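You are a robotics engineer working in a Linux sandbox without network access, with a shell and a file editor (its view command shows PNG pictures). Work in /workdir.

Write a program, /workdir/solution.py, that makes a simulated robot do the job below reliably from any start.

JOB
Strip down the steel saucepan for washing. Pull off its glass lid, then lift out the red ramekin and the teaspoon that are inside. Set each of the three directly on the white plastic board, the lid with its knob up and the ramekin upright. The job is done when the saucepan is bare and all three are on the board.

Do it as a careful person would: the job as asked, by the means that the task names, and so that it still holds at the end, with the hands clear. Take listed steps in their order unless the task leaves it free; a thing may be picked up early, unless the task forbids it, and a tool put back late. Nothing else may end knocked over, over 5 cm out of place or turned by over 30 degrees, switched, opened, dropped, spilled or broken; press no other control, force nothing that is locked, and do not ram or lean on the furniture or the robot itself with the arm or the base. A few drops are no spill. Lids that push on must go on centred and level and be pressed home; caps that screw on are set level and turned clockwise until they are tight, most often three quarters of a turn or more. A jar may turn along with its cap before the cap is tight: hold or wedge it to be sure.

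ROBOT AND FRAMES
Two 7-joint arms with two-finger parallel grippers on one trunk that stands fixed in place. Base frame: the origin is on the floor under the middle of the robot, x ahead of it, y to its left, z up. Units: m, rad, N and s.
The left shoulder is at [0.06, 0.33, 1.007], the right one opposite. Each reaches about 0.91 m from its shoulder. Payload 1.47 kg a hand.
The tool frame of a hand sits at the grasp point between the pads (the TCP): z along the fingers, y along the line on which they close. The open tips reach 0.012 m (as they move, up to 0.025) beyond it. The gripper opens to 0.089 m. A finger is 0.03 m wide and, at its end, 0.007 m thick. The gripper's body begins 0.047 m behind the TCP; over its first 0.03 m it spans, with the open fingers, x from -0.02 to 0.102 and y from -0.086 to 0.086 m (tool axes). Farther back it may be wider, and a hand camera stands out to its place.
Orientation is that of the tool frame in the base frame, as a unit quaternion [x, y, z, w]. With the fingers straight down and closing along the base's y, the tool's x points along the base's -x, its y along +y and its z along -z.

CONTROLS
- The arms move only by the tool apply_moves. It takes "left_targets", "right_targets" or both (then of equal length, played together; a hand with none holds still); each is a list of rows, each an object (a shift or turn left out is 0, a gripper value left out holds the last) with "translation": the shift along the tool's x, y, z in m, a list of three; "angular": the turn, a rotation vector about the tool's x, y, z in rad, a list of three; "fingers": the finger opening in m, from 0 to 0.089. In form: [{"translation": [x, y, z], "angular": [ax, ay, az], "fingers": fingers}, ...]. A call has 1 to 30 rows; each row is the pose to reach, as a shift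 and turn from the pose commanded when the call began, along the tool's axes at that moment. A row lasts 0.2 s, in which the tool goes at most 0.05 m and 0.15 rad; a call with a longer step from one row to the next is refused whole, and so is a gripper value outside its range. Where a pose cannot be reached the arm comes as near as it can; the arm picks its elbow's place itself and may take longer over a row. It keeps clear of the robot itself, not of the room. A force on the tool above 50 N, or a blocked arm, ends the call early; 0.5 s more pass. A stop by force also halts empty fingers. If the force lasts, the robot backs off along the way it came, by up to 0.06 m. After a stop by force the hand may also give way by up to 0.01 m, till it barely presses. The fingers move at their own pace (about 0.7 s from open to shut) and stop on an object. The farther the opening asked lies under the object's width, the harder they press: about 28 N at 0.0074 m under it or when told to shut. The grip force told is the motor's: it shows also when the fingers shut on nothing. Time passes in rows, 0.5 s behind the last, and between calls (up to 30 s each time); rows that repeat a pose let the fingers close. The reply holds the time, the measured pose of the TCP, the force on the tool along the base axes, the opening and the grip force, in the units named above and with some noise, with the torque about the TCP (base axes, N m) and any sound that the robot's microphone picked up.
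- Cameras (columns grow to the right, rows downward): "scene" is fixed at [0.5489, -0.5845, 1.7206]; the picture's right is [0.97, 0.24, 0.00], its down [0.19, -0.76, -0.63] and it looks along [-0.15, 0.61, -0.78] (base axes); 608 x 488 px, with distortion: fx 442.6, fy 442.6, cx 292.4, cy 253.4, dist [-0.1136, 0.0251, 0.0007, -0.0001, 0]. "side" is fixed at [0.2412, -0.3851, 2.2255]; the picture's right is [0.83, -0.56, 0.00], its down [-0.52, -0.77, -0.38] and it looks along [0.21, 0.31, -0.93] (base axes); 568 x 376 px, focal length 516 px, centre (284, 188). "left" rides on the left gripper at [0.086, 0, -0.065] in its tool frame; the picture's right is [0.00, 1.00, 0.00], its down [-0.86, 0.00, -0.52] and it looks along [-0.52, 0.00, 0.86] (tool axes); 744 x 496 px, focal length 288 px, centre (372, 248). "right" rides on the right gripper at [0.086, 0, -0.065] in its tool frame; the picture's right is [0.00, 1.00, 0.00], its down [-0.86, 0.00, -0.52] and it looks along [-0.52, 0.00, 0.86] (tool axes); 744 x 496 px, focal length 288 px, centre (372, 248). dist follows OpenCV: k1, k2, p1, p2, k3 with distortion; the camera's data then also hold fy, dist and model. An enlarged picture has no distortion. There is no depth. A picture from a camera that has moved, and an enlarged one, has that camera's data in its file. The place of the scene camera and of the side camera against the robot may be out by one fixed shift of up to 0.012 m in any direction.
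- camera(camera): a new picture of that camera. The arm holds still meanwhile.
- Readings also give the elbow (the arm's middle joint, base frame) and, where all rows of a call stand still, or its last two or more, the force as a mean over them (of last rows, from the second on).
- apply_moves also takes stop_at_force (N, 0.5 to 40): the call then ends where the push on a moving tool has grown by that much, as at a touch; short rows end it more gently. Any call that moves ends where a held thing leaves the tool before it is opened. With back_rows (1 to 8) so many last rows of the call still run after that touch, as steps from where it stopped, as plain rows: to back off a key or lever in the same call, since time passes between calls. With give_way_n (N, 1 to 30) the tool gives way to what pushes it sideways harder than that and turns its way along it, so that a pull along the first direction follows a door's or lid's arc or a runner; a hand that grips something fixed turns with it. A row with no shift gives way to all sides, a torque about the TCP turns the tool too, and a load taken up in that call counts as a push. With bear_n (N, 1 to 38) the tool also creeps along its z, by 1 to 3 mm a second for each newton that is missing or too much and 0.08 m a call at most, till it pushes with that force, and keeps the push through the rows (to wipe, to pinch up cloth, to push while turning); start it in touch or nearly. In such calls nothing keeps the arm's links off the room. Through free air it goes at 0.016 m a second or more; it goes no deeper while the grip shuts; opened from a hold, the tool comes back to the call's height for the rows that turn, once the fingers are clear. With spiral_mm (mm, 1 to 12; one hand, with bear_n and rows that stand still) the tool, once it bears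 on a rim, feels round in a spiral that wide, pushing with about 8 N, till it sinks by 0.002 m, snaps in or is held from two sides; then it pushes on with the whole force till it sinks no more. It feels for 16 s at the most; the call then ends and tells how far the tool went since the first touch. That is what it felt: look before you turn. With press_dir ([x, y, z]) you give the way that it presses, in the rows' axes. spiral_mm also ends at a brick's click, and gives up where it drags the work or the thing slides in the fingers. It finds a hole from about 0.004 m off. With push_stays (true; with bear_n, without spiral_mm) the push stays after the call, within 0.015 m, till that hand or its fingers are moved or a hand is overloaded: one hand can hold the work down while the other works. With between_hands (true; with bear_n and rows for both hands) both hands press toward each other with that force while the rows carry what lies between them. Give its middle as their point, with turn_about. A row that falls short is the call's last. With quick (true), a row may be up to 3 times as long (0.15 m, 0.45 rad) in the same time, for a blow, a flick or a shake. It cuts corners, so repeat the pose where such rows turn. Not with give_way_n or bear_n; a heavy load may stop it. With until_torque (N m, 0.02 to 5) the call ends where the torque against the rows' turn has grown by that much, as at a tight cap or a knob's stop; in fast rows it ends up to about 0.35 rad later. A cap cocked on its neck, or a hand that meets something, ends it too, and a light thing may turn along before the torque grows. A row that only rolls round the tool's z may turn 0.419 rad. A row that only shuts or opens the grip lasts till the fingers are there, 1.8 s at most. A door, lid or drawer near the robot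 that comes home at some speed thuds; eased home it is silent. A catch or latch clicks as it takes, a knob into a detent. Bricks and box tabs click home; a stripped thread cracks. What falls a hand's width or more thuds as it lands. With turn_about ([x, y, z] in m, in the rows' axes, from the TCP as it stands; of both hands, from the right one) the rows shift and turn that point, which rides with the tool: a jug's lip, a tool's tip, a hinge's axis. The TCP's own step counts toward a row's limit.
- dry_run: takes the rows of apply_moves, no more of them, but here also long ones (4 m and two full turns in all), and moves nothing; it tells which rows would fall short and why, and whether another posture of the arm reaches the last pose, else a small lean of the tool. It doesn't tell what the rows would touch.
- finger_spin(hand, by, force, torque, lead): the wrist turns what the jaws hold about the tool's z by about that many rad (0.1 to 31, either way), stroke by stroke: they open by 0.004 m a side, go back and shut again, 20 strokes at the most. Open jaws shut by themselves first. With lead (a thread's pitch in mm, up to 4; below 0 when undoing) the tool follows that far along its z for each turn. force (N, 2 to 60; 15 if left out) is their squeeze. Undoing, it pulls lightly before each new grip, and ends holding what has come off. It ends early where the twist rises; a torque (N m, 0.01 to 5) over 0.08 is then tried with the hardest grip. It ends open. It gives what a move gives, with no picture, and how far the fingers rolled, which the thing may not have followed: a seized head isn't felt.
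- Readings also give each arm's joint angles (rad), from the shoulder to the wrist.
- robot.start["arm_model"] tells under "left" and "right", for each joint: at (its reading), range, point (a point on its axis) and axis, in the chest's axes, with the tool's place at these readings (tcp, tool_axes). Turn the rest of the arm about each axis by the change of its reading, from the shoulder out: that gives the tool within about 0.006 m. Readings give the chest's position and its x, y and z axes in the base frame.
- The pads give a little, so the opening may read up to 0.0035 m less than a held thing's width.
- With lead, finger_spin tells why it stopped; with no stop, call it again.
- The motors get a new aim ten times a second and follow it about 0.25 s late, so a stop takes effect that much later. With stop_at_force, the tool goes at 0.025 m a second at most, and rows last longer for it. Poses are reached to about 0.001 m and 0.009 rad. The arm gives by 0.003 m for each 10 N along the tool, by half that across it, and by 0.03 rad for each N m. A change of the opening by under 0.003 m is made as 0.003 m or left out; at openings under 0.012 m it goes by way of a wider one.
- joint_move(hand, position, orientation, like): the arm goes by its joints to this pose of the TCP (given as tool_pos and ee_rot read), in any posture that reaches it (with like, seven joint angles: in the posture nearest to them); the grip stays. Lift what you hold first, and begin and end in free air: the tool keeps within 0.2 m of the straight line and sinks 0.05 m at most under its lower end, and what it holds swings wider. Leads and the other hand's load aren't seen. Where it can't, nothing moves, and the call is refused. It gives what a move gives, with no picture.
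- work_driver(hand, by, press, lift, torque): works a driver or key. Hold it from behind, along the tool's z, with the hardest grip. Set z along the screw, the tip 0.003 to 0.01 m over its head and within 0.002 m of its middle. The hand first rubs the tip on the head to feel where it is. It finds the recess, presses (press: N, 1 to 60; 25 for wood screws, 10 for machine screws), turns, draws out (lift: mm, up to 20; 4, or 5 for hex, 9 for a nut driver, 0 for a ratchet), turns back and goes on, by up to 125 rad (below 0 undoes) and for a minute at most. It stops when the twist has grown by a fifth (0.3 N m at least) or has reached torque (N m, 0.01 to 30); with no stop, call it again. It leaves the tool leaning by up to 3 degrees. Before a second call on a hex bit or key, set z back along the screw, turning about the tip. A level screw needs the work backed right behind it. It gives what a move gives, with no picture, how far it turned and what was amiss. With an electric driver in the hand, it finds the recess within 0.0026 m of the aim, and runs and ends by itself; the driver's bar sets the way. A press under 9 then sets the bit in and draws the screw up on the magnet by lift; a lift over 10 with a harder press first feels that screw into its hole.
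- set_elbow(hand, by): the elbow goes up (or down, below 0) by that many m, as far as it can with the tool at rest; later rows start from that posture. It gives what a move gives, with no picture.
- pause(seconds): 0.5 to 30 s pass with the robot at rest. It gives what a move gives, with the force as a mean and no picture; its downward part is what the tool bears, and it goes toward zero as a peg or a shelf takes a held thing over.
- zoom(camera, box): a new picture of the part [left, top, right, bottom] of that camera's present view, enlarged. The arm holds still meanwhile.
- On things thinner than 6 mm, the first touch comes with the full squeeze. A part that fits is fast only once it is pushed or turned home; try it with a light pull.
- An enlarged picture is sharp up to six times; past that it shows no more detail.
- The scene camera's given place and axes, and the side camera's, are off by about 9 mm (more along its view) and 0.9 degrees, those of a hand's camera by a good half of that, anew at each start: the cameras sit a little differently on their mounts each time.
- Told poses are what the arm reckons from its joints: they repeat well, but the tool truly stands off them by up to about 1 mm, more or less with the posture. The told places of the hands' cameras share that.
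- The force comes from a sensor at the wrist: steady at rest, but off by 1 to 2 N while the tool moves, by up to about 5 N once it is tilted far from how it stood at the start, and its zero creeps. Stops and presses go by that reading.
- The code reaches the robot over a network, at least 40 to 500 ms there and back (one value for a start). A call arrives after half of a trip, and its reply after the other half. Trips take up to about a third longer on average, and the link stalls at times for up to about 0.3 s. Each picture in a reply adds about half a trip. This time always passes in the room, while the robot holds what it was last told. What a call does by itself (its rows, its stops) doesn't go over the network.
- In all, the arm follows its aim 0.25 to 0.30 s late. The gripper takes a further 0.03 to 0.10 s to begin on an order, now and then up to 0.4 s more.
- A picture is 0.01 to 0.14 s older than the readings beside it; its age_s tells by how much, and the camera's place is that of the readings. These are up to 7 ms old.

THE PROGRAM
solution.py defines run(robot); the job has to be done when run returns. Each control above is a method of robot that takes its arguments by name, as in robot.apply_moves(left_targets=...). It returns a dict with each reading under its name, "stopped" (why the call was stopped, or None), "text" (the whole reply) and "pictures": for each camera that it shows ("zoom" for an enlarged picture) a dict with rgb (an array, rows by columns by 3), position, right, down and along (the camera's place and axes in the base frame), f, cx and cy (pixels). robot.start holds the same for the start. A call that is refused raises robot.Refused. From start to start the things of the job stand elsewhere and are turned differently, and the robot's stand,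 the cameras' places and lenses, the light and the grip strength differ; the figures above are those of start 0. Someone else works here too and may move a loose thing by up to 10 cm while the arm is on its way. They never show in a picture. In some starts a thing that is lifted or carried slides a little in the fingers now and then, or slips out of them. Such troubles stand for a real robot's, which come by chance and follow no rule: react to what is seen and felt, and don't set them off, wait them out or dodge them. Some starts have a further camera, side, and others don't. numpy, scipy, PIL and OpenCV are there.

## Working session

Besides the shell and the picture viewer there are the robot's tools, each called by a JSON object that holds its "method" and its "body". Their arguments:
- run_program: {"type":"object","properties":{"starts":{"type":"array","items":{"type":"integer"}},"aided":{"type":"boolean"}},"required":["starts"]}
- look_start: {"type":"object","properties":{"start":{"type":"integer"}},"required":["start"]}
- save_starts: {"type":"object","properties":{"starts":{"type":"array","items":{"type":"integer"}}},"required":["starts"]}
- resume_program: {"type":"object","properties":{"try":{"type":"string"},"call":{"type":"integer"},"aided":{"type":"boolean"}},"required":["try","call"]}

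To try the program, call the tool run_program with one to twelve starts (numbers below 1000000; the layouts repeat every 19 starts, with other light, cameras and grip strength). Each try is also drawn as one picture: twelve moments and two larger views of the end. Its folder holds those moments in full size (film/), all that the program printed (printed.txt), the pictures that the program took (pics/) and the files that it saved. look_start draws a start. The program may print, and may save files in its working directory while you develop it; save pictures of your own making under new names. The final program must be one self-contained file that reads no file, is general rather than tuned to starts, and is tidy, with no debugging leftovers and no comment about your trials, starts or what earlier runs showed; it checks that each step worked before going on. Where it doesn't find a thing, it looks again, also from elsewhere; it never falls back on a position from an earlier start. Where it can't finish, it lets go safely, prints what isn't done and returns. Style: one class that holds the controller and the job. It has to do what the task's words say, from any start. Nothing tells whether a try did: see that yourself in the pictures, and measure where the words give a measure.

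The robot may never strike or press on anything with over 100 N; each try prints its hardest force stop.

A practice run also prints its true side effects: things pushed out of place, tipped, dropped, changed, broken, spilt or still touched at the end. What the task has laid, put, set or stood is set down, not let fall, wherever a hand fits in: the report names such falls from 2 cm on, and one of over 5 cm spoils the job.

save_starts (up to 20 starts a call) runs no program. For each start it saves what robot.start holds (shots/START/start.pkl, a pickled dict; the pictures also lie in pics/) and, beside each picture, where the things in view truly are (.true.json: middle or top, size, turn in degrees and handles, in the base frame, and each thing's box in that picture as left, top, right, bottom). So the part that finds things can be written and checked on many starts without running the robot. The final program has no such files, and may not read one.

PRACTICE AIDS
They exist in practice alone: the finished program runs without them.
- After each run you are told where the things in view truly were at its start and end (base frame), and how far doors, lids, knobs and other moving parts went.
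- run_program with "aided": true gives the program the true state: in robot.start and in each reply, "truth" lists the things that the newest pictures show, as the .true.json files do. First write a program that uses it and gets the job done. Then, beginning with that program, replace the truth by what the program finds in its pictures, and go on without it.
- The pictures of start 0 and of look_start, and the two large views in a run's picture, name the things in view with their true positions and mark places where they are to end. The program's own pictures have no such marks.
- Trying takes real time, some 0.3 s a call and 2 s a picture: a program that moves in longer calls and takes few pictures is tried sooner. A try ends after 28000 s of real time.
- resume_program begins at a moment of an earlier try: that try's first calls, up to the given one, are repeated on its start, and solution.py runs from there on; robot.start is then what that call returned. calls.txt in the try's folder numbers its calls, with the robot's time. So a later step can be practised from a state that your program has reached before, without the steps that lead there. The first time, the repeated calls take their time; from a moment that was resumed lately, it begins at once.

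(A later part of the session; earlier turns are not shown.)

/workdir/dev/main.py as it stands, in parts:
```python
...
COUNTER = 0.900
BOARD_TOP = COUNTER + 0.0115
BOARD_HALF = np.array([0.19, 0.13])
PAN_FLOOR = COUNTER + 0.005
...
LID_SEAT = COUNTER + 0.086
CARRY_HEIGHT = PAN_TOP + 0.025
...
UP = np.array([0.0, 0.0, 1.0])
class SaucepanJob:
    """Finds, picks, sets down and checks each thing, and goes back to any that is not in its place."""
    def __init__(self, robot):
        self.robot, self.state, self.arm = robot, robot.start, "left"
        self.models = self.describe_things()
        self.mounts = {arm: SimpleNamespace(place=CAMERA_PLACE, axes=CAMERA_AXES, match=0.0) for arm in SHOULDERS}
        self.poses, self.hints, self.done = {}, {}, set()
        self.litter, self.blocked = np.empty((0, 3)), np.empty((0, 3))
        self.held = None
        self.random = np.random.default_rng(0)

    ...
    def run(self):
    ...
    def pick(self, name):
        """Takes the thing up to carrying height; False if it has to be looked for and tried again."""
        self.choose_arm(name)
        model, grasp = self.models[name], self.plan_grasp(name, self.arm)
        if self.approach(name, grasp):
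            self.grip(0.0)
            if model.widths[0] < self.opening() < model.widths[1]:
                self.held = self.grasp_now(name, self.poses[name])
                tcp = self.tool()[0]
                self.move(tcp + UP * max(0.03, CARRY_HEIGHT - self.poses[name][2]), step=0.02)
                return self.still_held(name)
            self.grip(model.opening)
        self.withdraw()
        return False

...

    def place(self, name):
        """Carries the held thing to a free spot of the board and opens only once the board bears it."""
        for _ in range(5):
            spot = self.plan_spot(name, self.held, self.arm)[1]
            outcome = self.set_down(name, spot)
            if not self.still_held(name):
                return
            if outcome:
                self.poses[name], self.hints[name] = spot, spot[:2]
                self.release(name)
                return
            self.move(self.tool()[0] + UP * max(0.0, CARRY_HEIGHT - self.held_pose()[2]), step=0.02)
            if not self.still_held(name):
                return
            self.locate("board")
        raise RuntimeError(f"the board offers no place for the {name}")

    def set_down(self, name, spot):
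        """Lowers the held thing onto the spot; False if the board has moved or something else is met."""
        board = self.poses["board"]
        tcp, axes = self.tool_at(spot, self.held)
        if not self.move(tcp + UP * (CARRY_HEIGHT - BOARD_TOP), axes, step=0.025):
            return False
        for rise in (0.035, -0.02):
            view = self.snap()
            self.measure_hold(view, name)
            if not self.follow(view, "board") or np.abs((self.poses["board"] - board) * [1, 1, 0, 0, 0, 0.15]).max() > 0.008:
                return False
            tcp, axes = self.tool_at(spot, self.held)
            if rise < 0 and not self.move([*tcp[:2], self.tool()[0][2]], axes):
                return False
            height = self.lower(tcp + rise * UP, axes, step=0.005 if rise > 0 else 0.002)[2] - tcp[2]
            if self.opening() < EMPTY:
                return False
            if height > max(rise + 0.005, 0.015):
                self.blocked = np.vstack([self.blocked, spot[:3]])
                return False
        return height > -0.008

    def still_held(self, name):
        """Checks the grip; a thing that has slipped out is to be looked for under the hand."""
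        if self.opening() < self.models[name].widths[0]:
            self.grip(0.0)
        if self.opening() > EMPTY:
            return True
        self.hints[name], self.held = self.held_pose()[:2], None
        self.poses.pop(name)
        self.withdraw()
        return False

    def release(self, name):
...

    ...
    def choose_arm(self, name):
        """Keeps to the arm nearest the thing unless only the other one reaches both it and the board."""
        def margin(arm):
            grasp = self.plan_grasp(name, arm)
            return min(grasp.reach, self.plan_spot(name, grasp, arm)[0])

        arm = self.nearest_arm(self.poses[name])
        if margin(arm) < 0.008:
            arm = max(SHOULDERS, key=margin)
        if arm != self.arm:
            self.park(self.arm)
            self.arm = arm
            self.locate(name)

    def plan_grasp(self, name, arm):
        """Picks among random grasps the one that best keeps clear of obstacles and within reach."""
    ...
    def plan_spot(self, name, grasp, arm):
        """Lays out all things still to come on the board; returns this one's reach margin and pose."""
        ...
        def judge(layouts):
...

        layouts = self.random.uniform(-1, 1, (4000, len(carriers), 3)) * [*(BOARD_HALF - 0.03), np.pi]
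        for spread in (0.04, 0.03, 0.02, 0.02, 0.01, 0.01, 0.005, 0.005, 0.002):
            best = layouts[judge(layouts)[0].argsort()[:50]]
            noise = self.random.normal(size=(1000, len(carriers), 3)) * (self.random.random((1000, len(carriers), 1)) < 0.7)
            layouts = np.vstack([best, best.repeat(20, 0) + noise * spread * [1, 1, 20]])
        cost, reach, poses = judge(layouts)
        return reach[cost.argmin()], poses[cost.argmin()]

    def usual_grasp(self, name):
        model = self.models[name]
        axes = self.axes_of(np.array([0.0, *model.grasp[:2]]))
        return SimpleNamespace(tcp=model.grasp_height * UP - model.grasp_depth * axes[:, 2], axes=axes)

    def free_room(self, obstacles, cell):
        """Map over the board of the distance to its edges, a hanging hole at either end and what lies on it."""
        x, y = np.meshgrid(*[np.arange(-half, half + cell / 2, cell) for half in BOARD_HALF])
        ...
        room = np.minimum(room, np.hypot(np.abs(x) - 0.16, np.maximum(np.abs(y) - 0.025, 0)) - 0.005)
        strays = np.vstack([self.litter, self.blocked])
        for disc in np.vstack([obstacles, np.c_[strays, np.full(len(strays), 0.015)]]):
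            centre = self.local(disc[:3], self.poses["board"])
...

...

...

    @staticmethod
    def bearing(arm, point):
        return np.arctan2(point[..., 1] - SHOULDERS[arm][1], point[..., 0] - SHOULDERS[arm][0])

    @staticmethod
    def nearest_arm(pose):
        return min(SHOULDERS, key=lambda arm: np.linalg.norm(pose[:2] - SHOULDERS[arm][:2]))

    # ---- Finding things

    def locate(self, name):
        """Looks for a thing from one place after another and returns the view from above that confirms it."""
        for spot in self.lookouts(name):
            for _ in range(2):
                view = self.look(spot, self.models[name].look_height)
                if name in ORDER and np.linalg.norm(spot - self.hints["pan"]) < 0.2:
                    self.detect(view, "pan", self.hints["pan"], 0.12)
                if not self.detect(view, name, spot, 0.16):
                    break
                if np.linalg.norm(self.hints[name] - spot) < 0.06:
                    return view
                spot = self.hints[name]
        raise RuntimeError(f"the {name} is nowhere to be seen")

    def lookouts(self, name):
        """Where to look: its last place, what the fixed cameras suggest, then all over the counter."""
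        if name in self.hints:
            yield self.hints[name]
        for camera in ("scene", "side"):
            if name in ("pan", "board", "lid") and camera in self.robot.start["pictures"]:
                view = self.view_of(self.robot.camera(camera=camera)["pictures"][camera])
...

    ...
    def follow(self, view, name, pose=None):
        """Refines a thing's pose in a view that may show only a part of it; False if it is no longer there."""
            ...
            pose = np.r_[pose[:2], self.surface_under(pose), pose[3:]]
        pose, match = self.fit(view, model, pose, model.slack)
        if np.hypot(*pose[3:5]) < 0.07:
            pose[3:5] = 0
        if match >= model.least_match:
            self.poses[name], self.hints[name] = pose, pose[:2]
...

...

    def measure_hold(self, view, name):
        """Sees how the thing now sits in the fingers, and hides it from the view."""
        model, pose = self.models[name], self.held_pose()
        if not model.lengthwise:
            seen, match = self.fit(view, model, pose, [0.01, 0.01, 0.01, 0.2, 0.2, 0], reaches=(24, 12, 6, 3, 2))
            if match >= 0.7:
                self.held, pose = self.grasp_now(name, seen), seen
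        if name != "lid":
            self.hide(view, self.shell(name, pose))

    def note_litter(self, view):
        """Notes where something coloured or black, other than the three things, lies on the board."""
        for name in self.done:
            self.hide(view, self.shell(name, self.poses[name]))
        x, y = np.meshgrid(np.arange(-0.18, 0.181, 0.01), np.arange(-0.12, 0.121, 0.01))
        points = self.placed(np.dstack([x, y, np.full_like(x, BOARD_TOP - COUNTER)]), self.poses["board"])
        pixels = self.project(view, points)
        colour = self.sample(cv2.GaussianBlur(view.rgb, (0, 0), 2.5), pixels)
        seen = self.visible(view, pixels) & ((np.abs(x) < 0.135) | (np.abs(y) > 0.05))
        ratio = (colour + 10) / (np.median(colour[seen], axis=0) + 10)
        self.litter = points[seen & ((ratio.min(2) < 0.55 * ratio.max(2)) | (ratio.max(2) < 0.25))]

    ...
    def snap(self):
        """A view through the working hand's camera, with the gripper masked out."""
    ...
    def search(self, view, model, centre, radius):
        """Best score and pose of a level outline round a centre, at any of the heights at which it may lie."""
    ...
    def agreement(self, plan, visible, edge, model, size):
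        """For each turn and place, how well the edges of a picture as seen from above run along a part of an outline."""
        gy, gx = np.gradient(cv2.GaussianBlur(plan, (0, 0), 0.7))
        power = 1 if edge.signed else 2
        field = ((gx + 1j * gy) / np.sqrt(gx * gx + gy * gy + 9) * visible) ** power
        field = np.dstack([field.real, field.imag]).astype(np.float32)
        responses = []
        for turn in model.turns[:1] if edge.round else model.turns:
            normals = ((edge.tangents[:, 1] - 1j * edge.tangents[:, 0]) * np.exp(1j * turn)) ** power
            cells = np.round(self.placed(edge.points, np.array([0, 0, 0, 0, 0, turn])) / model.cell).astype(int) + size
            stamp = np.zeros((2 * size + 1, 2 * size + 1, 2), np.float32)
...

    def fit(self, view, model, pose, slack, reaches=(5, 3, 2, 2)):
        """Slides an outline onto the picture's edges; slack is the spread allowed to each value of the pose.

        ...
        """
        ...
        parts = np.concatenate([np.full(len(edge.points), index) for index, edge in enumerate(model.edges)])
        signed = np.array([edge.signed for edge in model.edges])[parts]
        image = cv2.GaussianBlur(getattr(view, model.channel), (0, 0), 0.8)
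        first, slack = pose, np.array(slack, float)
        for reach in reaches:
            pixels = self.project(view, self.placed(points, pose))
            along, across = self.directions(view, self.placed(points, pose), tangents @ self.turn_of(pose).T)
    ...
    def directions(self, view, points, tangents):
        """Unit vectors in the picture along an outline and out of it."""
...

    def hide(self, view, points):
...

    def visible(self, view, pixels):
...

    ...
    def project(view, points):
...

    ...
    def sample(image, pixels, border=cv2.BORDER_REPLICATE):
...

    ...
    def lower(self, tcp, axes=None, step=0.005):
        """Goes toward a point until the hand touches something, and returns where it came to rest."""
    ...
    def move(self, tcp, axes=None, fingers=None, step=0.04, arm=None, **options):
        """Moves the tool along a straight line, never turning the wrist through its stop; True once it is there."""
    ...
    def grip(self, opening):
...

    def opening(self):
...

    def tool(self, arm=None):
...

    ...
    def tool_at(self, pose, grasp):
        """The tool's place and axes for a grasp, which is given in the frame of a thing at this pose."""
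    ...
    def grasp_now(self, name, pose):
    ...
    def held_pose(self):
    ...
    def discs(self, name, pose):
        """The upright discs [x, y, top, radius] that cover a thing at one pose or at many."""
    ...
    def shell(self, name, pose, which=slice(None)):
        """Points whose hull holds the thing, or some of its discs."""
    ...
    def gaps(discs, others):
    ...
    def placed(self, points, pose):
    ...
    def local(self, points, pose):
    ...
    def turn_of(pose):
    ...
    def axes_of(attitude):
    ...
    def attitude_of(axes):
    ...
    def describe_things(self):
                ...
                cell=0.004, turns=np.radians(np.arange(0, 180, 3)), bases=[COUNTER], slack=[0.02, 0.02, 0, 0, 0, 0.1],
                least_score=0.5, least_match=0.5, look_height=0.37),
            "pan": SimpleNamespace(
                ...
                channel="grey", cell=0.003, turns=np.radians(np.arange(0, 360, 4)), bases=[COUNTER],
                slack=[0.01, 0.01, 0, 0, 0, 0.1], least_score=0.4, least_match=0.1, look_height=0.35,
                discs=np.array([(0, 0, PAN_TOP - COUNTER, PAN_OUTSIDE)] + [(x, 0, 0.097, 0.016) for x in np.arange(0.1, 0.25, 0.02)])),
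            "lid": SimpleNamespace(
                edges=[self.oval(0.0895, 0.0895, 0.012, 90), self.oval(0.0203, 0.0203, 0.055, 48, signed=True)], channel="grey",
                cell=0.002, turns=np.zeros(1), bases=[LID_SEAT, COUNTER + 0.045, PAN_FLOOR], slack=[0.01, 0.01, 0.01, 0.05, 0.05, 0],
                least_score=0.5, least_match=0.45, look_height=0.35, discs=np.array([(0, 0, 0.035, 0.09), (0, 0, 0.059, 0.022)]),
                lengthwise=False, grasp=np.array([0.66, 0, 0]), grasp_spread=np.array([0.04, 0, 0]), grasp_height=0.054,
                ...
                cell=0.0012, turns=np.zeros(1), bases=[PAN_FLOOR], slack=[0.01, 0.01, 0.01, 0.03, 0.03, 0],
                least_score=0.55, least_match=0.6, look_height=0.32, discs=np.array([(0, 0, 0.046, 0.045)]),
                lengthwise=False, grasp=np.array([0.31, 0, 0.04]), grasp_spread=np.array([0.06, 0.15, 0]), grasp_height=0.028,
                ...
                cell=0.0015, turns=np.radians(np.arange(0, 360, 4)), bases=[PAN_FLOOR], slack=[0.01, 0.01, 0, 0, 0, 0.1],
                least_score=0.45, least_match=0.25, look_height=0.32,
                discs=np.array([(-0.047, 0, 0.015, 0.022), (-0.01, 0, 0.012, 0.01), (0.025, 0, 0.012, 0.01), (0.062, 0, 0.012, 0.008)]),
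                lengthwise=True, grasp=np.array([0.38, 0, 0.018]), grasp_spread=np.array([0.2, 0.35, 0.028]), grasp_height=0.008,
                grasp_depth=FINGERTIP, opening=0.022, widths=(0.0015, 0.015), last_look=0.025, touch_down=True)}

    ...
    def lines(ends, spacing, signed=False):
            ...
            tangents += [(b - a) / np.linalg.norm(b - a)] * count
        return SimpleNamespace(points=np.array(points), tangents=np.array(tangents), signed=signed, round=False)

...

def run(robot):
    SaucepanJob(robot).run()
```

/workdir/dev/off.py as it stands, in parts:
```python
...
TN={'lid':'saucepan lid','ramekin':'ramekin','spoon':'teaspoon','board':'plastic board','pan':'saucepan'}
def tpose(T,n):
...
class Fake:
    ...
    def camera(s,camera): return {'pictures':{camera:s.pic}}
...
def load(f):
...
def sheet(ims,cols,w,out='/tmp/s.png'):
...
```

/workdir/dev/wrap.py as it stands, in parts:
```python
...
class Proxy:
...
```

```bash
cd /workdir && cp dev/main.py dev/main_v1.py && python3 - <<'E'
import re
s=open('dev/main.py').read()
def rep(a,b):
    global s
    assert s.count(a)==1,(s.count(a),a)
    s=s.replace(a,b)
def between(a,b,new):
    global s
    i=s.index(a); j=s.index(b,i); s=s[:i]+new+s[j:]
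rep("        self.litter, self.blocked = np.empty((0, 3)), np.empty((0, 3))\n        self.held = None\n","        self.litter, self.held = np.empty((0, 3)), None\n")
between("    def place(self, name):","    def still_held",'''    def place(self, name):
        """Carries the held thing to a free spot of the board and opens only once the board bears it.

        A first touch that comes too early is distrusted; if it comes again, the thing hangs lower than was thought.
        """
        for leeway in (0.015, 0.025, 0.04, 0.04):
            spot = self.plan_spot(name, self.held, self.arm)[1]
            borne = self.set_down(name, spot, leeway)
            if not self.still_held(name):
                return
            if borne:
                self.poses[name], self.hints[name] = spot, spot[:2]
                self.release(name)
                return
            self.raise_held()
            if not self.still_held(name):
                return
            self.locate("board")
        raise RuntimeError(f"the board offers no place for the {name}")

    def set_down(self, name, spot, leeway):
        """Lowers the held thing, levelled by sight, onto the spot; False if it does not meet the board there."""
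        tcp, axes = self.tool_at(spot, self.held)
        if not self.move(tcp + UP * (CARRY_HEIGHT - BOARD_TOP), axes, step=0.025):
            return False
        view = self.snap()
        self.measure_hold(view, name)
        if self.board_has_moved(view):
            return False
        tcp, axes = self.tool_at(spot, self.held)
        self.lower(tcp + 0.035 * UP, axes)
        if not self.state["stopped"]:
            self.measure_hold(self.snap(), name)
            tcp, axes = self.tool_at(spot, self.held)
            if not self.move(tcp + 0.035 * UP, axes):
                return False
            self.lower(tcp - 0.02 * UP, step=0.002)
        offset = self.tool()[0] - tcp
        return -0.008 < offset[2] < leeway and np.hypot(*offset[:2]) < 0.01

    def raise_held(self):
        self.move(self.tool()[0] + UP * max(0.01, CARRY_HEIGHT - self.held_pose()[2]), step=0.02)

''')
rep('''                tcp = self.tool()[0]
                self.move(tcp + UP * max(0.03, CARRY_HEIGHT - self.poses[name][2]), step=0.02)
''','''                self.raise_held()
''')
rep('''                self.move(self.tool()[0] + UP * max(0.0, CARRY_HEIGHT - self.held_pose()[2]), step=0.02)
                self.move([*tcp''','''                self.raise_held()
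                self.move([*tcp''')
rep('''        """Keeps to the arm nearest the thing unless only the other one reaches both it and the board."""
        def margin(arm):
            grasp = self.plan_grasp(name, arm)
            return min(grasp.reach, self.plan_spot(name, grasp, arm)[0])

        arm = self.nearest_arm(self.poses[name])
        if margin(arm) < 0.008:
''','''        """Keeps to the arm nearest the thing unless only the other one gets at both it and the board."""
        def margin(arm):
            grasp = self.plan_grasp(name, arm)
            return min(grasp.reach, grasp.clearance - 0.005, self.plan_spot(name, grasp, arm)[0])

        arm = self.nearest_arm(self.poses[name])
        if margin(arm) < -0.005:
''')
between("        layouts = self.random.uniform(-1, 1, (4000","    def usual_grasp",'''        layouts = self.random.uniform(-1, 1, (4000, len(carriers), 3)) * [*(BOARD_HALF - 0.03), np.pi]
        layout = self.minimise(lambda tries, _: judge(tries)[0], layouts,
                               (0.04, 0.03, 0.02, 0.02, 0.01, 0.01, 0.005, 0.005, 0.002), [1, 1, 20])
        _, reach, poses = judge(layout[None])
        return reach[0], poses[0]

    def minimise(self, cost, tries, spreads, scale):
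        """Random search that scatters ever closer round its best tries; the cost is told the present spread."""
        for spread in spreads:
            best = tries[cost(tries, spread).argsort()[:50]]
            noise = self.random.normal(size=(1000, *best.shape[1:])) * (self.random.random((1000, *best.shape[1:-1], 1)) < 0.7)
            tries = np.vstack([best, best.repeat(20, 0) + noise * spread * scale])
        return tries[cost(tries, spreads[-1]).argmin()]

''')
rep('''        strays = np.vstack([self.litter, self.blocked])
        for disc in np.vstack([obstacles, np.c_[strays, np.full(len(strays), 0.015)]]):''','''        for disc in np.vstack([obstacles, np.c_[self.litter, np.full(len(self.litter), 0.015)]]):''')
between("        pose, match = self.fit(view, model, pose, model.slack)\n","        if np.hypot(*pose[3:5]) < 0.07",'''        pose, match = self.fit(view, model, pose, model.slack)
        if name == "lid" and match < model.least_match:
            pose, match = self.fit_swung(view, model, pose, pose[:3] + 0.03 * UP)
''')
between("    def measure_hold","    def note_litter",'''    def measure_hold(self, view, name):
        """Sees how a round thing now hangs in the fingers."""
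        if not self.models[name].lengthwise:
            pose, match = self.fit_swung(view, self.models[name], self.held_pose(), self.tool()[0])
            if match >= 0.6:
                self.held = self.grasp_now(name, pose)

    def board_has_moved(self, view):
        """Whether such of the board's edges as show past the things on it and in the hand are no longer in their place."""
        for name in self.done:
            self.hide(view, self.shell(name, self.poses[name]))
        if self.held.name != "lid":
            self.hide(view, self.shell(self.held.name, self.held_pose()))
        model, board = self.models["board"], self.poses["board"]
        if self.visible(view, self.project(view, self.placed(model.edges[0].points, board))).mean() < 0.25:
            return False
        pose, match = self.fit(view, model, board, model.slack)
        return match < 0.4 or np.abs((pose - board) * [1, 1, 0, 0, 0, 0.15]).max() > 0.008

''')
rep('''        gy, gx = np.gradient(cv2.GaussianBlur(plan, (0, 0), 0.7))
        power = 1 if edge.signed else 2
        field = ((gx + 1j * gy) / np.sqrt(gx * gx + gy * gy + 9) * visible) ** power
        field = np.dstack([field.real, field.imag]).astype(np.float32)
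        responses = []
        for turn in model.turns[:1] if edge.round else model.turns:
            normals = ((edge.tangents[:, 1] - 1j * edge.tangents[:, 0]) * np.exp(1j * turn)) ** power
''','''        field, responses = self.edge_field(plan, visible, edge.power), []
        for turn in model.turns[:1] if edge.round else model.turns:
            normals = ((edge.tangents[:, 1] - 1j * edge.tangents[:, 0]) * np.exp(1j * turn)) ** edge.power
''')
rep('''    def fit(self, view, model, pose, slack, reaches=(5, 3, 2, 2)):''','''    @staticmethod
    def edge_field(image, visible, power):
        """Which way the edges of a picture face; with power 2, opposite ways count as the same."""
        gy, gx = np.gradient(cv2.GaussianBlur(image, (0, 0), 0.7))
        field = ((gx + 1j * gy) / np.sqrt(gx * gx + gy * gy + 9) * visible) ** power
        return np.dstack([field.real, field.imag]).astype(np.float32)

    def fit_swung(self, view, model, pose, pivot):
        """As fit, for a thing that may have swung a long way about a pivot."""
        def poses(changes):
            swing = Rotation.from_rotvec(changes[..., 3:])
            return np.concatenate([pivot + changes[..., :3] + swing.apply(pose[:3] - pivot),
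                                   (swing * Rotation.from_euler("xyz", pose[3:])).as_euler("xyz")], -1)

        def cost(changes, spread):
            total, tries = 0, poses(changes)
            for edge, field in zip(model.edges, fields):
                across = self.directions(view, self.placed(edge.points, pose), edge.tangents @ self.turn_of(pose).T)[1]
                normals = (across[:, 0] + 1j * across[:, 1]) ** edge.power
                found = self.sample(cv2.GaussianBlur(field, (0, 0), 1500 * spread),
                                    self.project(view, self.placed(edge.points, tries)), cv2.BORDER_CONSTANT)
                total = total - (found[..., 0] * normals.real + found[..., 1] * normals.imag).sum(1)
            return total

        fields = [self.edge_field(getattr(view, model.channel), view.clear, edge.power) for edge in model.edges]
        change = self.minimise(cost, self.random.normal(size=(4000, 6)) * [0.006, 0.006, 0.006, 0.24, 0.24, 0],
                               (0.004, 0.003, 0.002, 0.002, 0.001, 0.001, 0.0005, 0.0005), [1, 1, 1, 20, 20, 0])
        return self.fit(view, model, poses(change), [0.01, 0.01, 0.01, 0.2, 0.2, 0])

    def fit(self, view, model, pose, slack):''')
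rep("        for reach in reaches:\n","        for reach in (5, 3, 2, 2):\n")
rep("        signed = np.array([edge.signed for edge in model.edges])[parts]\n","        signed = np.array([edge.power == 1 for edge in model.edges])[parts]\n")
rep("tangents=np.array(tangents), signed=signed, round=False)","tangents=np.array(tangents), power=2 - signed, round=False)")
between("    @staticmethod\n    def oval","\n\ndef run(robot)",'''    @staticmethod
    def oval(rx, ry, z, count, x=0.0, signed=False):
        angles = np.linspace(0, 2 * np.pi, count, endpoint=False)
        tangents = np.c_[-rx * np.sin(angles), ry * np.cos(angles), np.zeros(count)]
        return SimpleNamespace(points=np.c_[x + rx * np.cos(angles), ry * np.sin(angles), np.full(count, z)],
                               tangents=tangents / np.linalg.norm(tangents, axis=1)[:, None], power=2 - signed, round=rx == ry and x == 0)

    def rings(self, radii, z, count):
        ovals = [self.oval(radius, radius, z, count) for radius in radii]
        return SimpleNamespace(points=np.vstack([oval.points for oval in ovals]),
                               tangents=np.vstack([oval.tangents for oval in ovals]), power=2, round=True)
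''')
rep('''edges=[self.oval(0.0895, 0.0895, 0.012, 90), self.oval(0.0203, 0.0203, 0.055, 48, signed=True)], channel="grey",
                cell=0.002, turns=np.zeros(1), bases=[LID_SEAT, COUNTER + 0.045, PAN_FLOOR], slack=[0.01, 0.01, 0.01, 0.05, 0.05, 0],
                least_score=0.5, least_match=0.45,''','''edges=[self.rings((0.0784, 0.0822, 0.089), 0.012, 60), self.oval(0.0203, 0.0203, 0.055, 40, signed=True)], channel="grey",
                cell=0.002, turns=np.zeros(1), bases=[LID_SEAT, COUNTER + 0.045, BOARD_TOP], slack=[0.01, 0.01, 0.01, 0.05, 0.05, 0],
                least_score=0.5, least_match=0.6,''')
rep("grasp=np.array([0.38, 0, 0.018]), grasp_spread=np.array([0.2, 0.35, 0.028])","grasp=np.array([0.3, 0, 0.005]), grasp_spread=np.array([0.2, 0.4, 0.012])")
rep("widths=(0.0015, 0.015)","widths=(0.004, 0.015)")
open('dev/main.py','w').write(s)
E
cat > /tmp/t4.py <<'E'
import sys; sys.path.insert(0,'dev')
from off import *
np.set_printoptions(precision=2)
for name in ('lid','ramekin'):
  R=[]
  for f in sorted(glob.glob(f'runs/00[89]*/*set_down_{name}*.pkl')):
    j,v,d=load(f); t=d['truth'][TN[name]]; m=j.models[name]; t0=time.time()
    p,mt=j.fit_swung(v,m,j.held_pose(),j.tool()[0])
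    c=j.placed(np.array([[0,0,t['size'][2]/2]]),p)[0]
    R.append([mt,np.degrees(np.arccos(j.turn_of(p)[2,2]))-t['tilt'],*((c-t['centre'])*1000),time.time()-t0])
  R=np.array(R); print(name,len(R),'\n',R.min(0),'\n',R.max(0)); print(np.sort(R[:,0]))
R=[]
for f in sorted(glob.glob(f'runs/00[89]*/*.pkl')):
    if 'set_down' in f or 'look_pan' in f: continue
    d=pickle.load(open(f,'rb'))
    if not('_lid' in f or ('look_board' in f and 'lid' in d['poses'] and d['held'] is None)): continue
    j,v,d=load(f); t=d['truth'][TN['lid']]; tp=tpose(d['truth'],'lid'); m=j.models['lid']
    sc,p=j.search(v,m,tp[:2]+[0.01,0.01],0.1); p1,mt=j.fit(v,m,p,m.slack); ok=j.follow(v,'lid',p); e=(j.poses['lid']-tp)[:3]*1000
    R.append([sc,mt,*e,np.degrees(np.hypot(*j.poses['lid'][3:5]))])
    if not ok or mt<0.7 or np.abs(e).max()>5: print(f,ok,np.array(R[-1]))
R=np.array(R); print(len(R),'\n',R.min(0),'\n',R.max(0))
E
python3 /tmp/t4.py
```

```text
lid 46 
 [ 0.14 -0.99 -2.45 -2.02 -7.7   0.25] 
 [0.96 4.33 0.81 2.85 0.64 0.36]
[0.14 0.49 0.54 0.61 0.8  0.8  0.86 0.86 0.87 0.88 0.88 0.88 0.88 0.89 0.89 0.89 0.89 0.9  0.91 0.91 0.91 0.91 0.91 0.92 0.92 0.92 0.93 0.93 0.93 0.93 0.93 0.93 0.93 0.93 0.94 0.94 0.94 0.94 0.95 0.95 0.95 0.95 0.95
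 0.95 0.96 0.96]
ramekin 20 
 [ 0.89 -2.58 -1.05 -1.16 -1.53  0.12] 
 [0.97 0.05 1.01 1.22 1.38 0.15]
[0.89 0.9  0.9  0.9  0.9  0.92 0.92 0.92 0.92 0.92 0.93 0.94 0.94 0.95 0.96 0.96 0.96 0.96 0.97 0.97]
runs/009_start10/08_look_board.pkl False [ 0.78  0.49  0.34 -0.2   0.5   0.  ]
runs/009_start12/08_look_board.pkl True [ 0.79  0.7  -0.81  1.65 -0.98  0.  ]
runs/009_start12/14_look_board.pkl True [ 0.79  0.67 -0.45  1.48 -0.96  0.  ]
runs/009_start12/18_look_board.pkl True [ 0.78  0.67 -0.87  1.52 -0.83  0.  ]
runs/009_start14/41_look_board.pkl False [ 0.8   0.47  0.29 -1.52  0.5   0.  ]
runs/009_start14/51_look_lid.pkl False [ 0.76  0.4  -2.93 -0.49 -0.7   0.  ]
runs/009_start14/55_look_lid.pkl False [ 0.77  0.42 -3.21 -1.24 -1.17  0.  ]
runs/009_start14/57_look_board.pkl False [ 0.78  0.45 -2.97 -2.16 -1.71  0.  ]
runs/009_start14/78_look_board.pkl False [ 0.81  0.47 -0.98 -0.09  0.5   0.  ]
runs/009_start14/79_look_lid.pkl False [ 0.77  0.42 -2.79 -0.62 -1.19  0.  ]
runs/009_start3/08_look_board.pkl False [ 0.8   0.47 -0.25 -0.45  0.5   0.  ]
118 
 [ 0.54  0.4  -4.25 -3.41 -1.96  0.  ] 
 [0.83 0.91 1.61 3.03 1.67 0.  ]
```

```bash
cd /workdir && cat > /tmp/t5.py <<'E'
import sys; sys.path.insert(0,'dev')
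from off import *
np.set_printoptions(precision=2)
ims=[]
for f in ['009_start10/08_look_board','009_start12/14_look_board','009_start14/41_look_board','009_start14/51_look_lid','009_start3/08_look_board','009_start14/79_look_lid']:
    j,v,d=load(f'runs/{f}.pkl'); tp=tpose(d['truth'],'lid'); m=j.models['lid']
    sc,p=j.search(v,m,tp[:2]+[0.01,0.01],0.1); p1,mt=j.fit(v,m,p,m.slack)
    es=[j.oval(r,r,0.012,60) for r in (0.0784,0.0822,0.089)]+[m.edges[1]]
    print(f,(p-tp)[:3]*1000,(p1-tp)[:3]*1000,p1[3:5],np.array([j.fit(v,SimpleNamespace(edges=[e],channel='grey'),p1,[0]*6)[1] for e in es]))
    c=j.project(v,tp[:3]+[0,0,0.012]).astype(int); K=4
    im=cv2.resize(cv2.copyMakeBorder(d['pic']['rgb'][...,::-1],100,100,100,100,0)[c[1]:c[1]+200,c[0]:c[0]+200],None,fx=K,fy=K,interpolation=cv2.INTER_CUBIC)
    for e in m.edges:
        for q in j.project(v,j.placed(e.points,p1)): cv2.circle(im,tuple(((q-c+100.5)*K).astype(int)),2,(0,255,0),-1)
    ims.append(im)
sheet(ims,3,600)
E
python3 /tmp/t5.py
```

```text
009_start10/08_look_board [-8.  2. 34.] [-4.63  1.77 22.  ] [ 0.04 -0.01] [0.48 0.55 0.47 0.52]
009_start12/14_look_board [0.  2.  0.5] [-0.45  1.48 -0.96] [ 0.   -0.01] [0.47 0.71 0.84 0.99]
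009_start14/41_look_board [-8.  6. 34.] [-6.62  3.75 26.85] [-0.   -0.03] [0.08 0.96 0.59 0.45]
009_start14/51_look_lid [-6. -2. 34.] [-5.1  -1.95 25.63] [-0.01  0.03] [0.01 0.96 0.5  0.42]
009_start3/08_look_board [-8.  4. 34.] [-4.57  2.85 22.9 ] [ 0.03 -0.02] [0.44 0.54 0.55 0.52]
009_start14/79_look_lid [-6. -2. 34.] [-5.15 -1.91 25.17] [0.03 0.01] [0.02 0.95 0.6  0.42]
```

View /tmp/s.png

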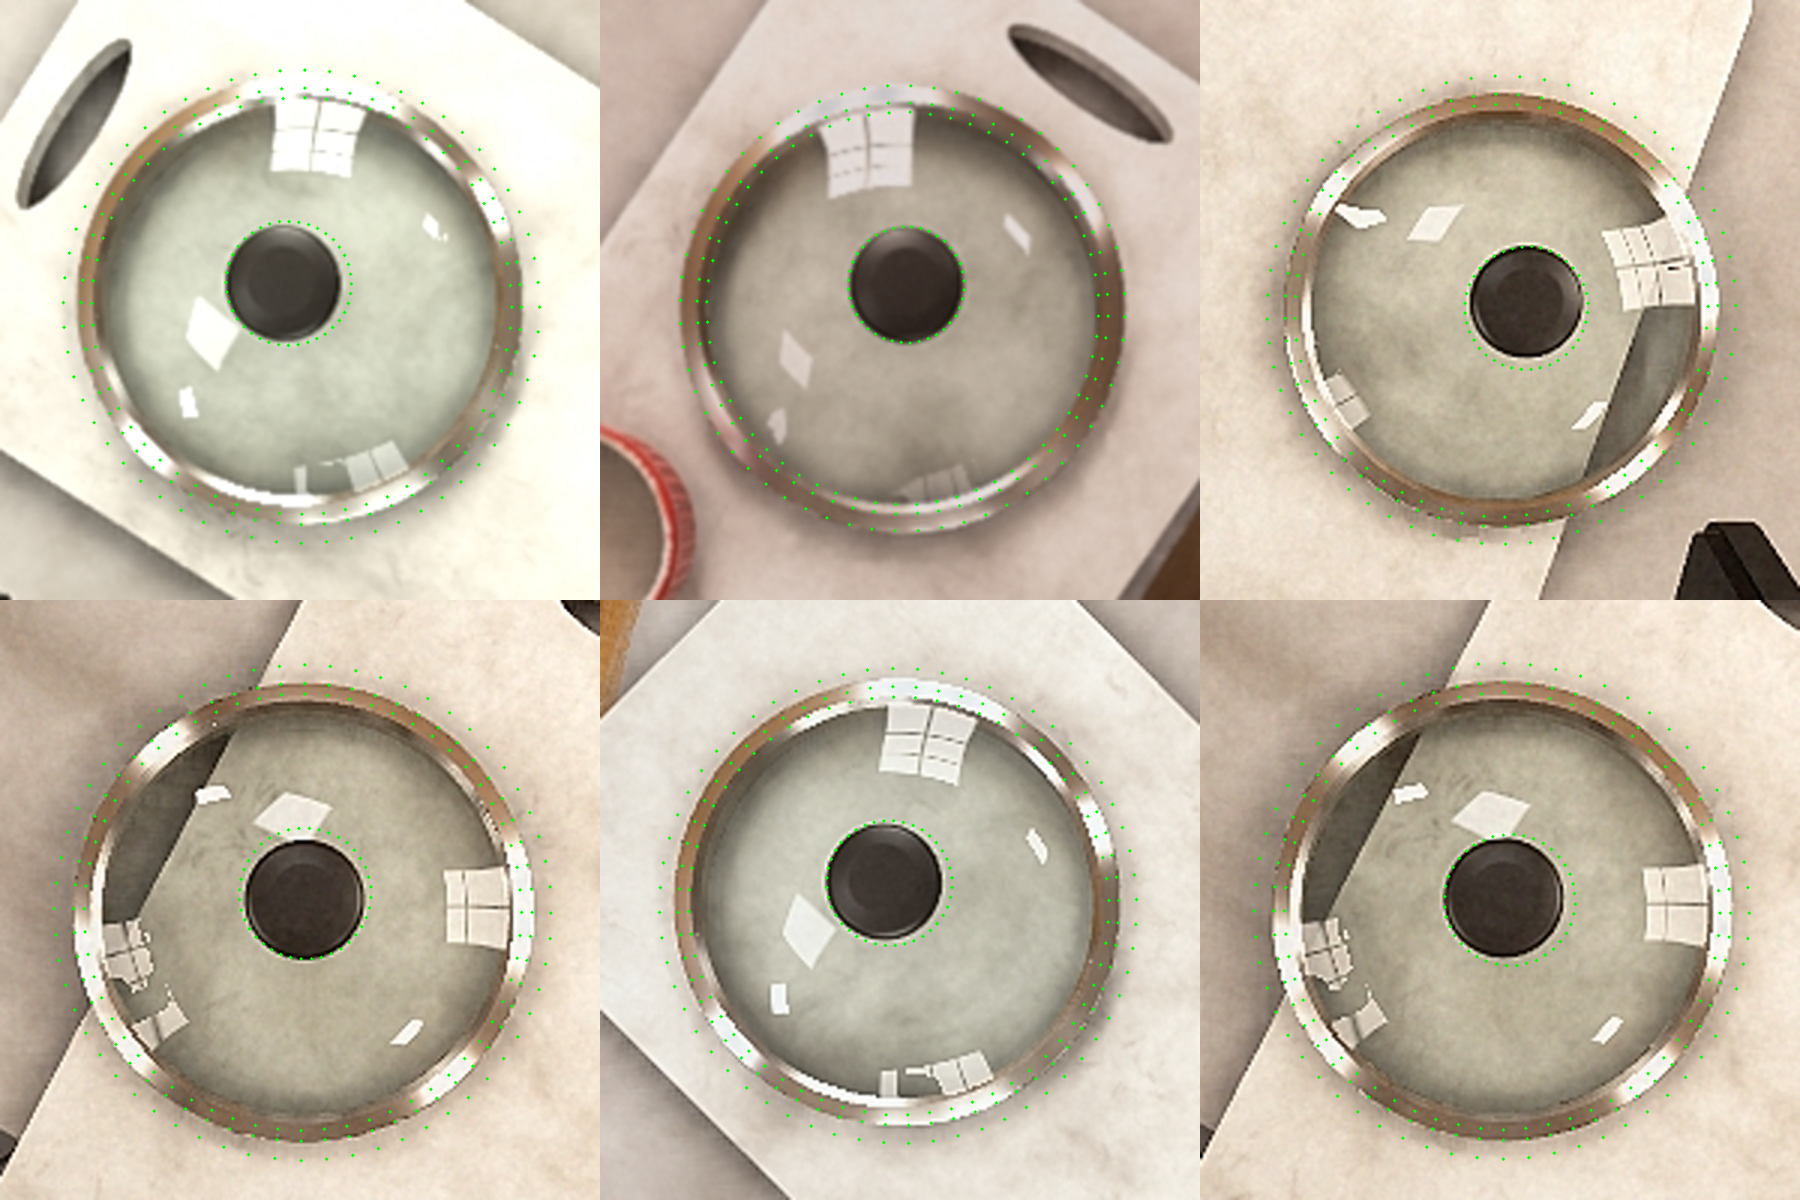

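```bash
cd /workdir && cat > /tmp/t4.py <<'E'
import sys; sys.path.insert(0,'dev')
from off import *
np.set_printoptions(precision=2)
H=[load(f)+(f,) for f in sorted(glob.glob(f'runs/00[89]*/*set_down_lid*.pkl'))]
for j,v,d,f in H: del v.rgb,v.red,d['pic']
F=[]
for f in sorted(glob.glob(f'runs/00[89]*/*.pkl')):
    if 'set_down' in f or 'look_pan' in f: continue
    d=pickle.load(open(f,'rb'))
    if not('_lid' in f or ('look_board' in f and 'lid' in d['poses'] and d['held'] is None)): continue
    j,v,d=load(f); del v.rgb,v.red,d['pic']; F.append((j,v,d,f))
for K in (9,60,200):
  def ef(image, visible, power):
        gy, gx = np.gradient(cv2.GaussianBlur(image, (0, 0), 0.7))
        field = ((gx + 1j * gy) / np.sqrt(gx * gx + gy * gy + K) * visible) ** power
        return np.dstack([field.real, field.imag]).astype(np.float32)
  SaucepanJob.edge_field=staticmethod(ef)
  R=[]
  for j,v,d,f in H:
    t=d['truth'][TN['lid']]; m=j.models['lid']
    p,mt=j.fit_swung(v,m,j.held_pose(),j.tool()[0]); R.append(mt)
  print(K,np.sort(R)[:8])
  R=[]
  for j,v,d,f in F:
    tp=tpose(d['truth'],'lid'); m=j.models['lid']
    sc,p=j.search(v,m,tp[:2]+[0.01,0.01],0.05); R.append([sc,abs(p[2]-tp[2])>0.01])
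  R=np.array(R); print('search',np.sort(R[:,0])[:4],R[:,1].sum(),len(R))
E
python3 /tmp/t4.py
```

```text
9 [0.14 0.49 0.54 0.61 0.8  0.8  0.86 0.86]
search [0.54 0.55 0.58 0.58] 8.0 118
60 [0.08 0.6  0.62 0.65 0.8  0.8  0.86 0.86]
search [0.48 0.5  0.5  0.52] 0.0 118
200 [0.72 0.8  0.8  0.86 0.87 0.88 0.88 0.88]
search [0.42 0.42 0.43 0.45] 0.0 118
```

```bash
cd /workdir && python3 - <<'E'
s=open('dev/main.py').read()
def rep(a,b,n=1):
    global s
    assert s.count(a)==n,(s.count(a),a)
    s=s.replace(a,b)
rep("self.edge_field(plan, visible, edge.power)","self.edge_field(plan / model.contrast, visible, edge.power)")
rep("self.edge_field(getattr(view, model.channel), view.clear, edge.power)","self.edge_field(getattr(view, model.channel) / model.contrast, view.clear, edge.power)")
rep("np.sqrt(gx * gx + gy * gy + 9) * visible","np.sqrt(gx * gx + gy * gy + 1) * visible")
rep("least_score=0.5, least_match=0.6,","contrast=10, least_score=0.35, least_match=0.5,")
for a in ("least_score=0.5, least_match=0.5, look_height=0.37","least_score=0.4,","least_score=0.55,","least_score=0.45,"): rep(a,"contrast=3, "+a)
open('dev/main.py','w').write(s)
E
cat > /tmp/t4.py <<'E'
import sys; sys.path.insert(0,'dev')
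from off import *
np.set_printoptions(precision=2)
H=[load(f)+(f,) for f in sorted(glob.glob(f'runs/00[89]*/*set_down_lid*.pkl')) if 'start14' in f and int(f.split('/')[-1][:2])<47 or 'start1/' in f]
def mk(mask,keep,n):
    def minimise(self, cost, tries, spreads, scale):
        for spread in spreads:
            best = tries[cost(tries, spread).argsort()[:keep]]
            sh=(keep*n,*best.shape[1:]) if mask else (keep*n,*best.shape[1:-1],1)
            noise = self.random.normal(size=(keep*n, *best.shape[1:])) * (self.random.random(sh) < 0.7)
            tries = np.vstack([best, best.repeat(n, 0) + noise * spread * scale])
        return tries[cost(tries, spreads[-1]).argmin()]
    return minimise
for a in ((0,50,20),(1,50,20),(1,100,20),(1,200,10)):
  SaucepanJob.minimise=mk(*a)
  R=[]; t0=time.time()
  for j,v,d,f in H:
    for k in range(4):
        p,mt=j.fit_swung(v,j.models['lid'],j.held_pose(),j.tool()[0]); R.append(mt)
  print(a,len(R),np.sort(R)[:12],(time.time()-t0)/len(R))
E
python3 /tmp/t4.py
```

```text
(0, 50, 20) 72 [0.52 0.63 0.63 0.66 0.66 0.71 0.72 0.73 0.8  0.8  0.8  0.8 ] 0.3059935238626268
(1, 50, 20) 72 [0.6  0.65 0.72 0.72 0.74 0.8  0.8  0.8  0.8  0.8  0.8  0.8 ] 0.2778482602702247
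(1, 100, 20) 72 [0.72 0.72 0.72 0.74 0.8  0.8  0.8  0.8  0.8  0.8  0.8  0.8 ] 0.4578170147207048
(1, 200, 10) 72 [0.72 0.72 0.72 0.74 0.8  0.8  0.8  0.8  0.8  0.8  0.8  0.8 ] 0.47440597746107316
```

```bash
cd /workdir && python3 - <<'E'
s=open('dev/main.py').read()
def rep(a,b,n=1):
    global s
    assert s.count(a)==n,(s.count(a),a)
    s=s.replace(a,b)
rep('''            best = tries[cost(tries, spread).argsort()[:50]]
            noise = self.random.normal(size=(1000, *best.shape[1:])) * (self.random.random((1000, *best.shape[1:-1], 1)) < 0.7)
            tries = np.vstack([best, best.repeat(20, 0) + noise * spread * scale])
''','''            best = tries[cost(tries, spread).argsort()[:100]]
            copies = best.repeat(20, 0)
            noise = self.random.normal(size=copies.shape) * (self.random.random(copies.shape) < 0.7)
            tries = np.vstack([best, copies + noise * spread * scale])
''')
open('dev/main.py','w').write(s)
E
cat > /tmp/t6.py <<'E'
import sys,json; sys.path.insert(0,'dev')
from off import *
np.set_printoptions(precision=3)
for s in map(int,sys.argv[1:]):
    T={}
    for f in glob.glob(f'/workdir/shots/{s}/pics/*.true.json'):
        J=json.load(open(f)); L=J if isinstance(J,list) else [v for v in J.values() if isinstance(v,list)][0]; T.update({t['name']:t for t in L})
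    j=SaucepanJob(Fake(None)); c=np.array(T['saucepan lid']['centre'][:2])
    j.poses={'board':tpose(T,'board'),'pan':np.r_[c,0.9,0,0,-np.pi/2],'lid':np.r_[c,LID_SEAT,0,0,0]}; j.poses['board'][2]=0.9
    out=f'{s:2d}'
    for name,pose in (('lid',j.poses['lid']),('ramekin',np.r_[c+[0.025,0],PAN_FLOOR,0,0,0]),('spoon',np.r_[c+[-0.03,-0.003],PAN_FLOOR,0,0,1.6]),('spoon',np.r_[c+[0.0,0.0],PAN_FLOOR,0,0,1.75])):
        j.poses[name]=pose; j.done.discard(name)
        g=j.plan_grasp(name,'left'); r,spot=j.plan_spot(name,g,'left')
        d=j.discs(name,spot); within=(BOARD_HALF-np.abs(j.local(d[:,:3],j.poses['board'])[:,:2])-d[:,3:]).min()
        gap=min([j.gaps(d,j.discs(o,j.poses[o])).min() for o in j.done],default=0.099)
        out+=' | %s'%name[0]+(' %s s%d'%(np.round(np.degrees(j.attitude_of(j.tool_at(pose,g)[1]))).astype(int),1000*(g.tcp+0.024*g.axes[:,2])[0]) if name=='spoon' else '')+' r%d c%d R%d e%d g%d'%tuple(1000*np.array([g.reach,g.clearance,r,within,gap]))
        j.poses[name]=spot; j.done.add(name)
    print(out)
E
python3 /tmp/t6.py 0 1 2 3 4 5 6 8 12 13 15 16 17 23 34 27
```

```text
 0 | l r225 c36 R103 e22 g99 | r r110 c8 R181 e19 g19 | s [92 15 15] s10 r50 c6 R49 e27 g27 | s [-80  14   1] s5 r101 c8 R53 e24 g23
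 1 | l r226 c36 R131 e27 g99 | r r112 c8 R92 e21 g20 | s [92 15 15] s10 r48 c6 R94 e29 g29 | s [-80  14   1] s5 r102 c8 R117 e21 g22
 2 | l r224 c36 R81 e27 g99 | r r113 c9 R132 e21 g20 | s [92 15 15] s10 r61 c6 R72 e30 g30 | s [-80  14   1] s5 r91 c8 R50 e22 g22
 3 | l r225 c36 R112 e25 g99 | r r110 c8 R85 e19 g18 | s [92 15 15] s10 r50 c6 R81 e29 g29 | s [-80  14   1] s5 r101 c8 R124 e21 g21
 4 | l r222 c36 R29 e27 g99 | r r123 c8 R32 e18 g20 | s [92 15 15] s10 r37 c6 R115 e29 g28 | s [-80  14   1] s5 r113 c8 R78 e21 g21
 5 | l r226 c36 R49 e21 g99 | r r112 c8 R57 e21 g19 | s [92 15 15] s10 r48 c6 R53 e30 g32 | s [-80  14   1] s5 r102 c8 R105 e24 g24
 6 | l r222 c36 R58 e21 g99 | r r123 c8 R29 e20 g19 | s [92 15 15] s10 r37 c6 R31 e27 g31 | s [-80  14   1] s5 r113 c8 R79 e24 g23
 8 | l r224 c36 R75 e21 g99 | r r96 c8 R52 e19 g20 | s [92 15 15] s10 r37 c6 R55 e29 g31 | s [-80  14   1] s5 r100 c8 R104 e23 g23
12 | l r226 c36 R75 e22 g99 | r r112 c8 R72 e19 g20 | s [92 15 15] s10 r48 c6 R161 e30 g31 | s [-80  14   1] s5 r102 c8 R122 e24 g23
13 | l r226 c36 R128 e23 g99 | r r112 c8 R146 e19 g19 | s [92 15 15] s10 r48 c6 R72 e21 g20 | s [-80  14   1] s5 r102 c8 R34 e22 g23
15 | l r218 c36 R5 e14 g99 | r r94 c8 R16 e46 g14 | s [92 15 15] s10 r23 c6 R86 e19 g19 | s [-80  14   1] s5 r108 c8 R50 e14 g13
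16 | l r226 c36 R110 e25 g99 | r r112 c8 R97 e20 g20 | s [92 15 15] s10 r48 c6 R155 e30 g30 | s [-80  14   1] s5 r102 c8 R145 e23 g23
17 | l r226 c36 R74 e22 g99 | r r110 c8 R56 e18 g20 | s [92 15 15] s10 r50 c6 R55 e29 g32 | s [-80  14   1] s5 r101 c8 R104 e24 g23
23 | l r222 c36 R29 e27 g99 | r r123 c8 R32 e18 g20 | s [92 15 15] s10 r37 c6 R115 e29 g28 | s [-80  14   1] s5 r113 c8 R78 e21 g21
34 | l r219 c36 R5 e14 g99 | r r95 c8 R16 e46 g14 | s [92 15 15] s10 r24 c6 R86 e19 g19 | s [-80  14   1] s5 r109 c8 R50 e14 g13
27 | l r223 c36 R104 e19 g99 | r r95 c8 R144 e20 g19 | s [92 15 15] s10 r36 c6 R72 e21 g23 | s [-80  14   1] s5 r100 c8 R41 e23 g23
```

```bash
cd /workdir && cat > dev/e6.py <<'E'
def run(robot):
    p = Proxy(robot); j = SaucepanJob(p); D = np.radians
    def truth():
        p.camera(camera='left'); return p.truth['teaspoon']
    def pick(t, head, lean, roll, shift, floor):
        pose = tpose(p.truth, 'spoon'); pose[2] = floor
        ax = j.axes_of(D([head, lean, roll * (1 if head == 0 else -1)])); g = SimpleNamespace(tcp=np.array([shift, 0, 0.008])-0.024*ax[:, 2], axes=ax)
        tcp, axes = j.tool_at(pose, g)
        j.move([*tcp[:2], max(j.tool()[0][2], tcp[2]+0.04)], axes, fingers=0.022); j.move(tcp+0.012*UP, axes); j.move(tcp-0.012*UP, step=0.002, stop_at_force=3); j.grip(0)
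        j.held = j.grasp_now('spoon', pose); w = [j.opening()]
        j.move(j.tool()[0]+0.035*UP, step=0.02); return w
    def put(spot):
        tcp, axes = j.tool_at(spot, j.held); j.move(tcp+0.025*UP, axes); j.move(tcp-0.015*UP, step=0.003, stop_at_force=3); j.grip(0.026); j.move(j.tool()[0]+0.06*UP, fingers=0.05)
    spot = np.array([0.45, 0.45, COUNTER, 0, 0, D(90)])
    pick(truth(), 0, 20, 0, 0.005, BOARD_TOP); j.move(j.tool()[0]+0.1*UP); tcp, axes = j.tool_at(spot, j.held); j.move(tcp+0.14*UP, axes); put(spot+[0, 0, 0, D(-20), 0, 0])
    for shift in (-0.009, -0.004, 0.001, 0.007):
      for head in (0, 180):
        for roll in (0, 8):
            t0 = truth()
            if t0['tilt'] > 30: print('flipped on the counter')
            w = pick(t0, head, 14, roll, shift, COUNTER)
            c, ax = j.tool()
            j.move(c+[0.04, 0.04, 0], step=0.03); j.move(c+[-0.04, -0.04, 0], step=0.03); p.pause(seconds=12)
            w.append(j.opening()); t = truth()
            put(spot+[0, 0, 0, D(-20), 0, 0]); print('shift', shift, 'head', head, 'roll', roll, 'natural', t0['tilt'], 'w', w, 'tilt', t['tilt'], 'ext', round(t['foot_top_z'][1]-t['foot_top_z'][0], 3))
E
cat dev/main.py dev/wrap.py dev/e6.py > solution.py
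```

```text
(no output)
```

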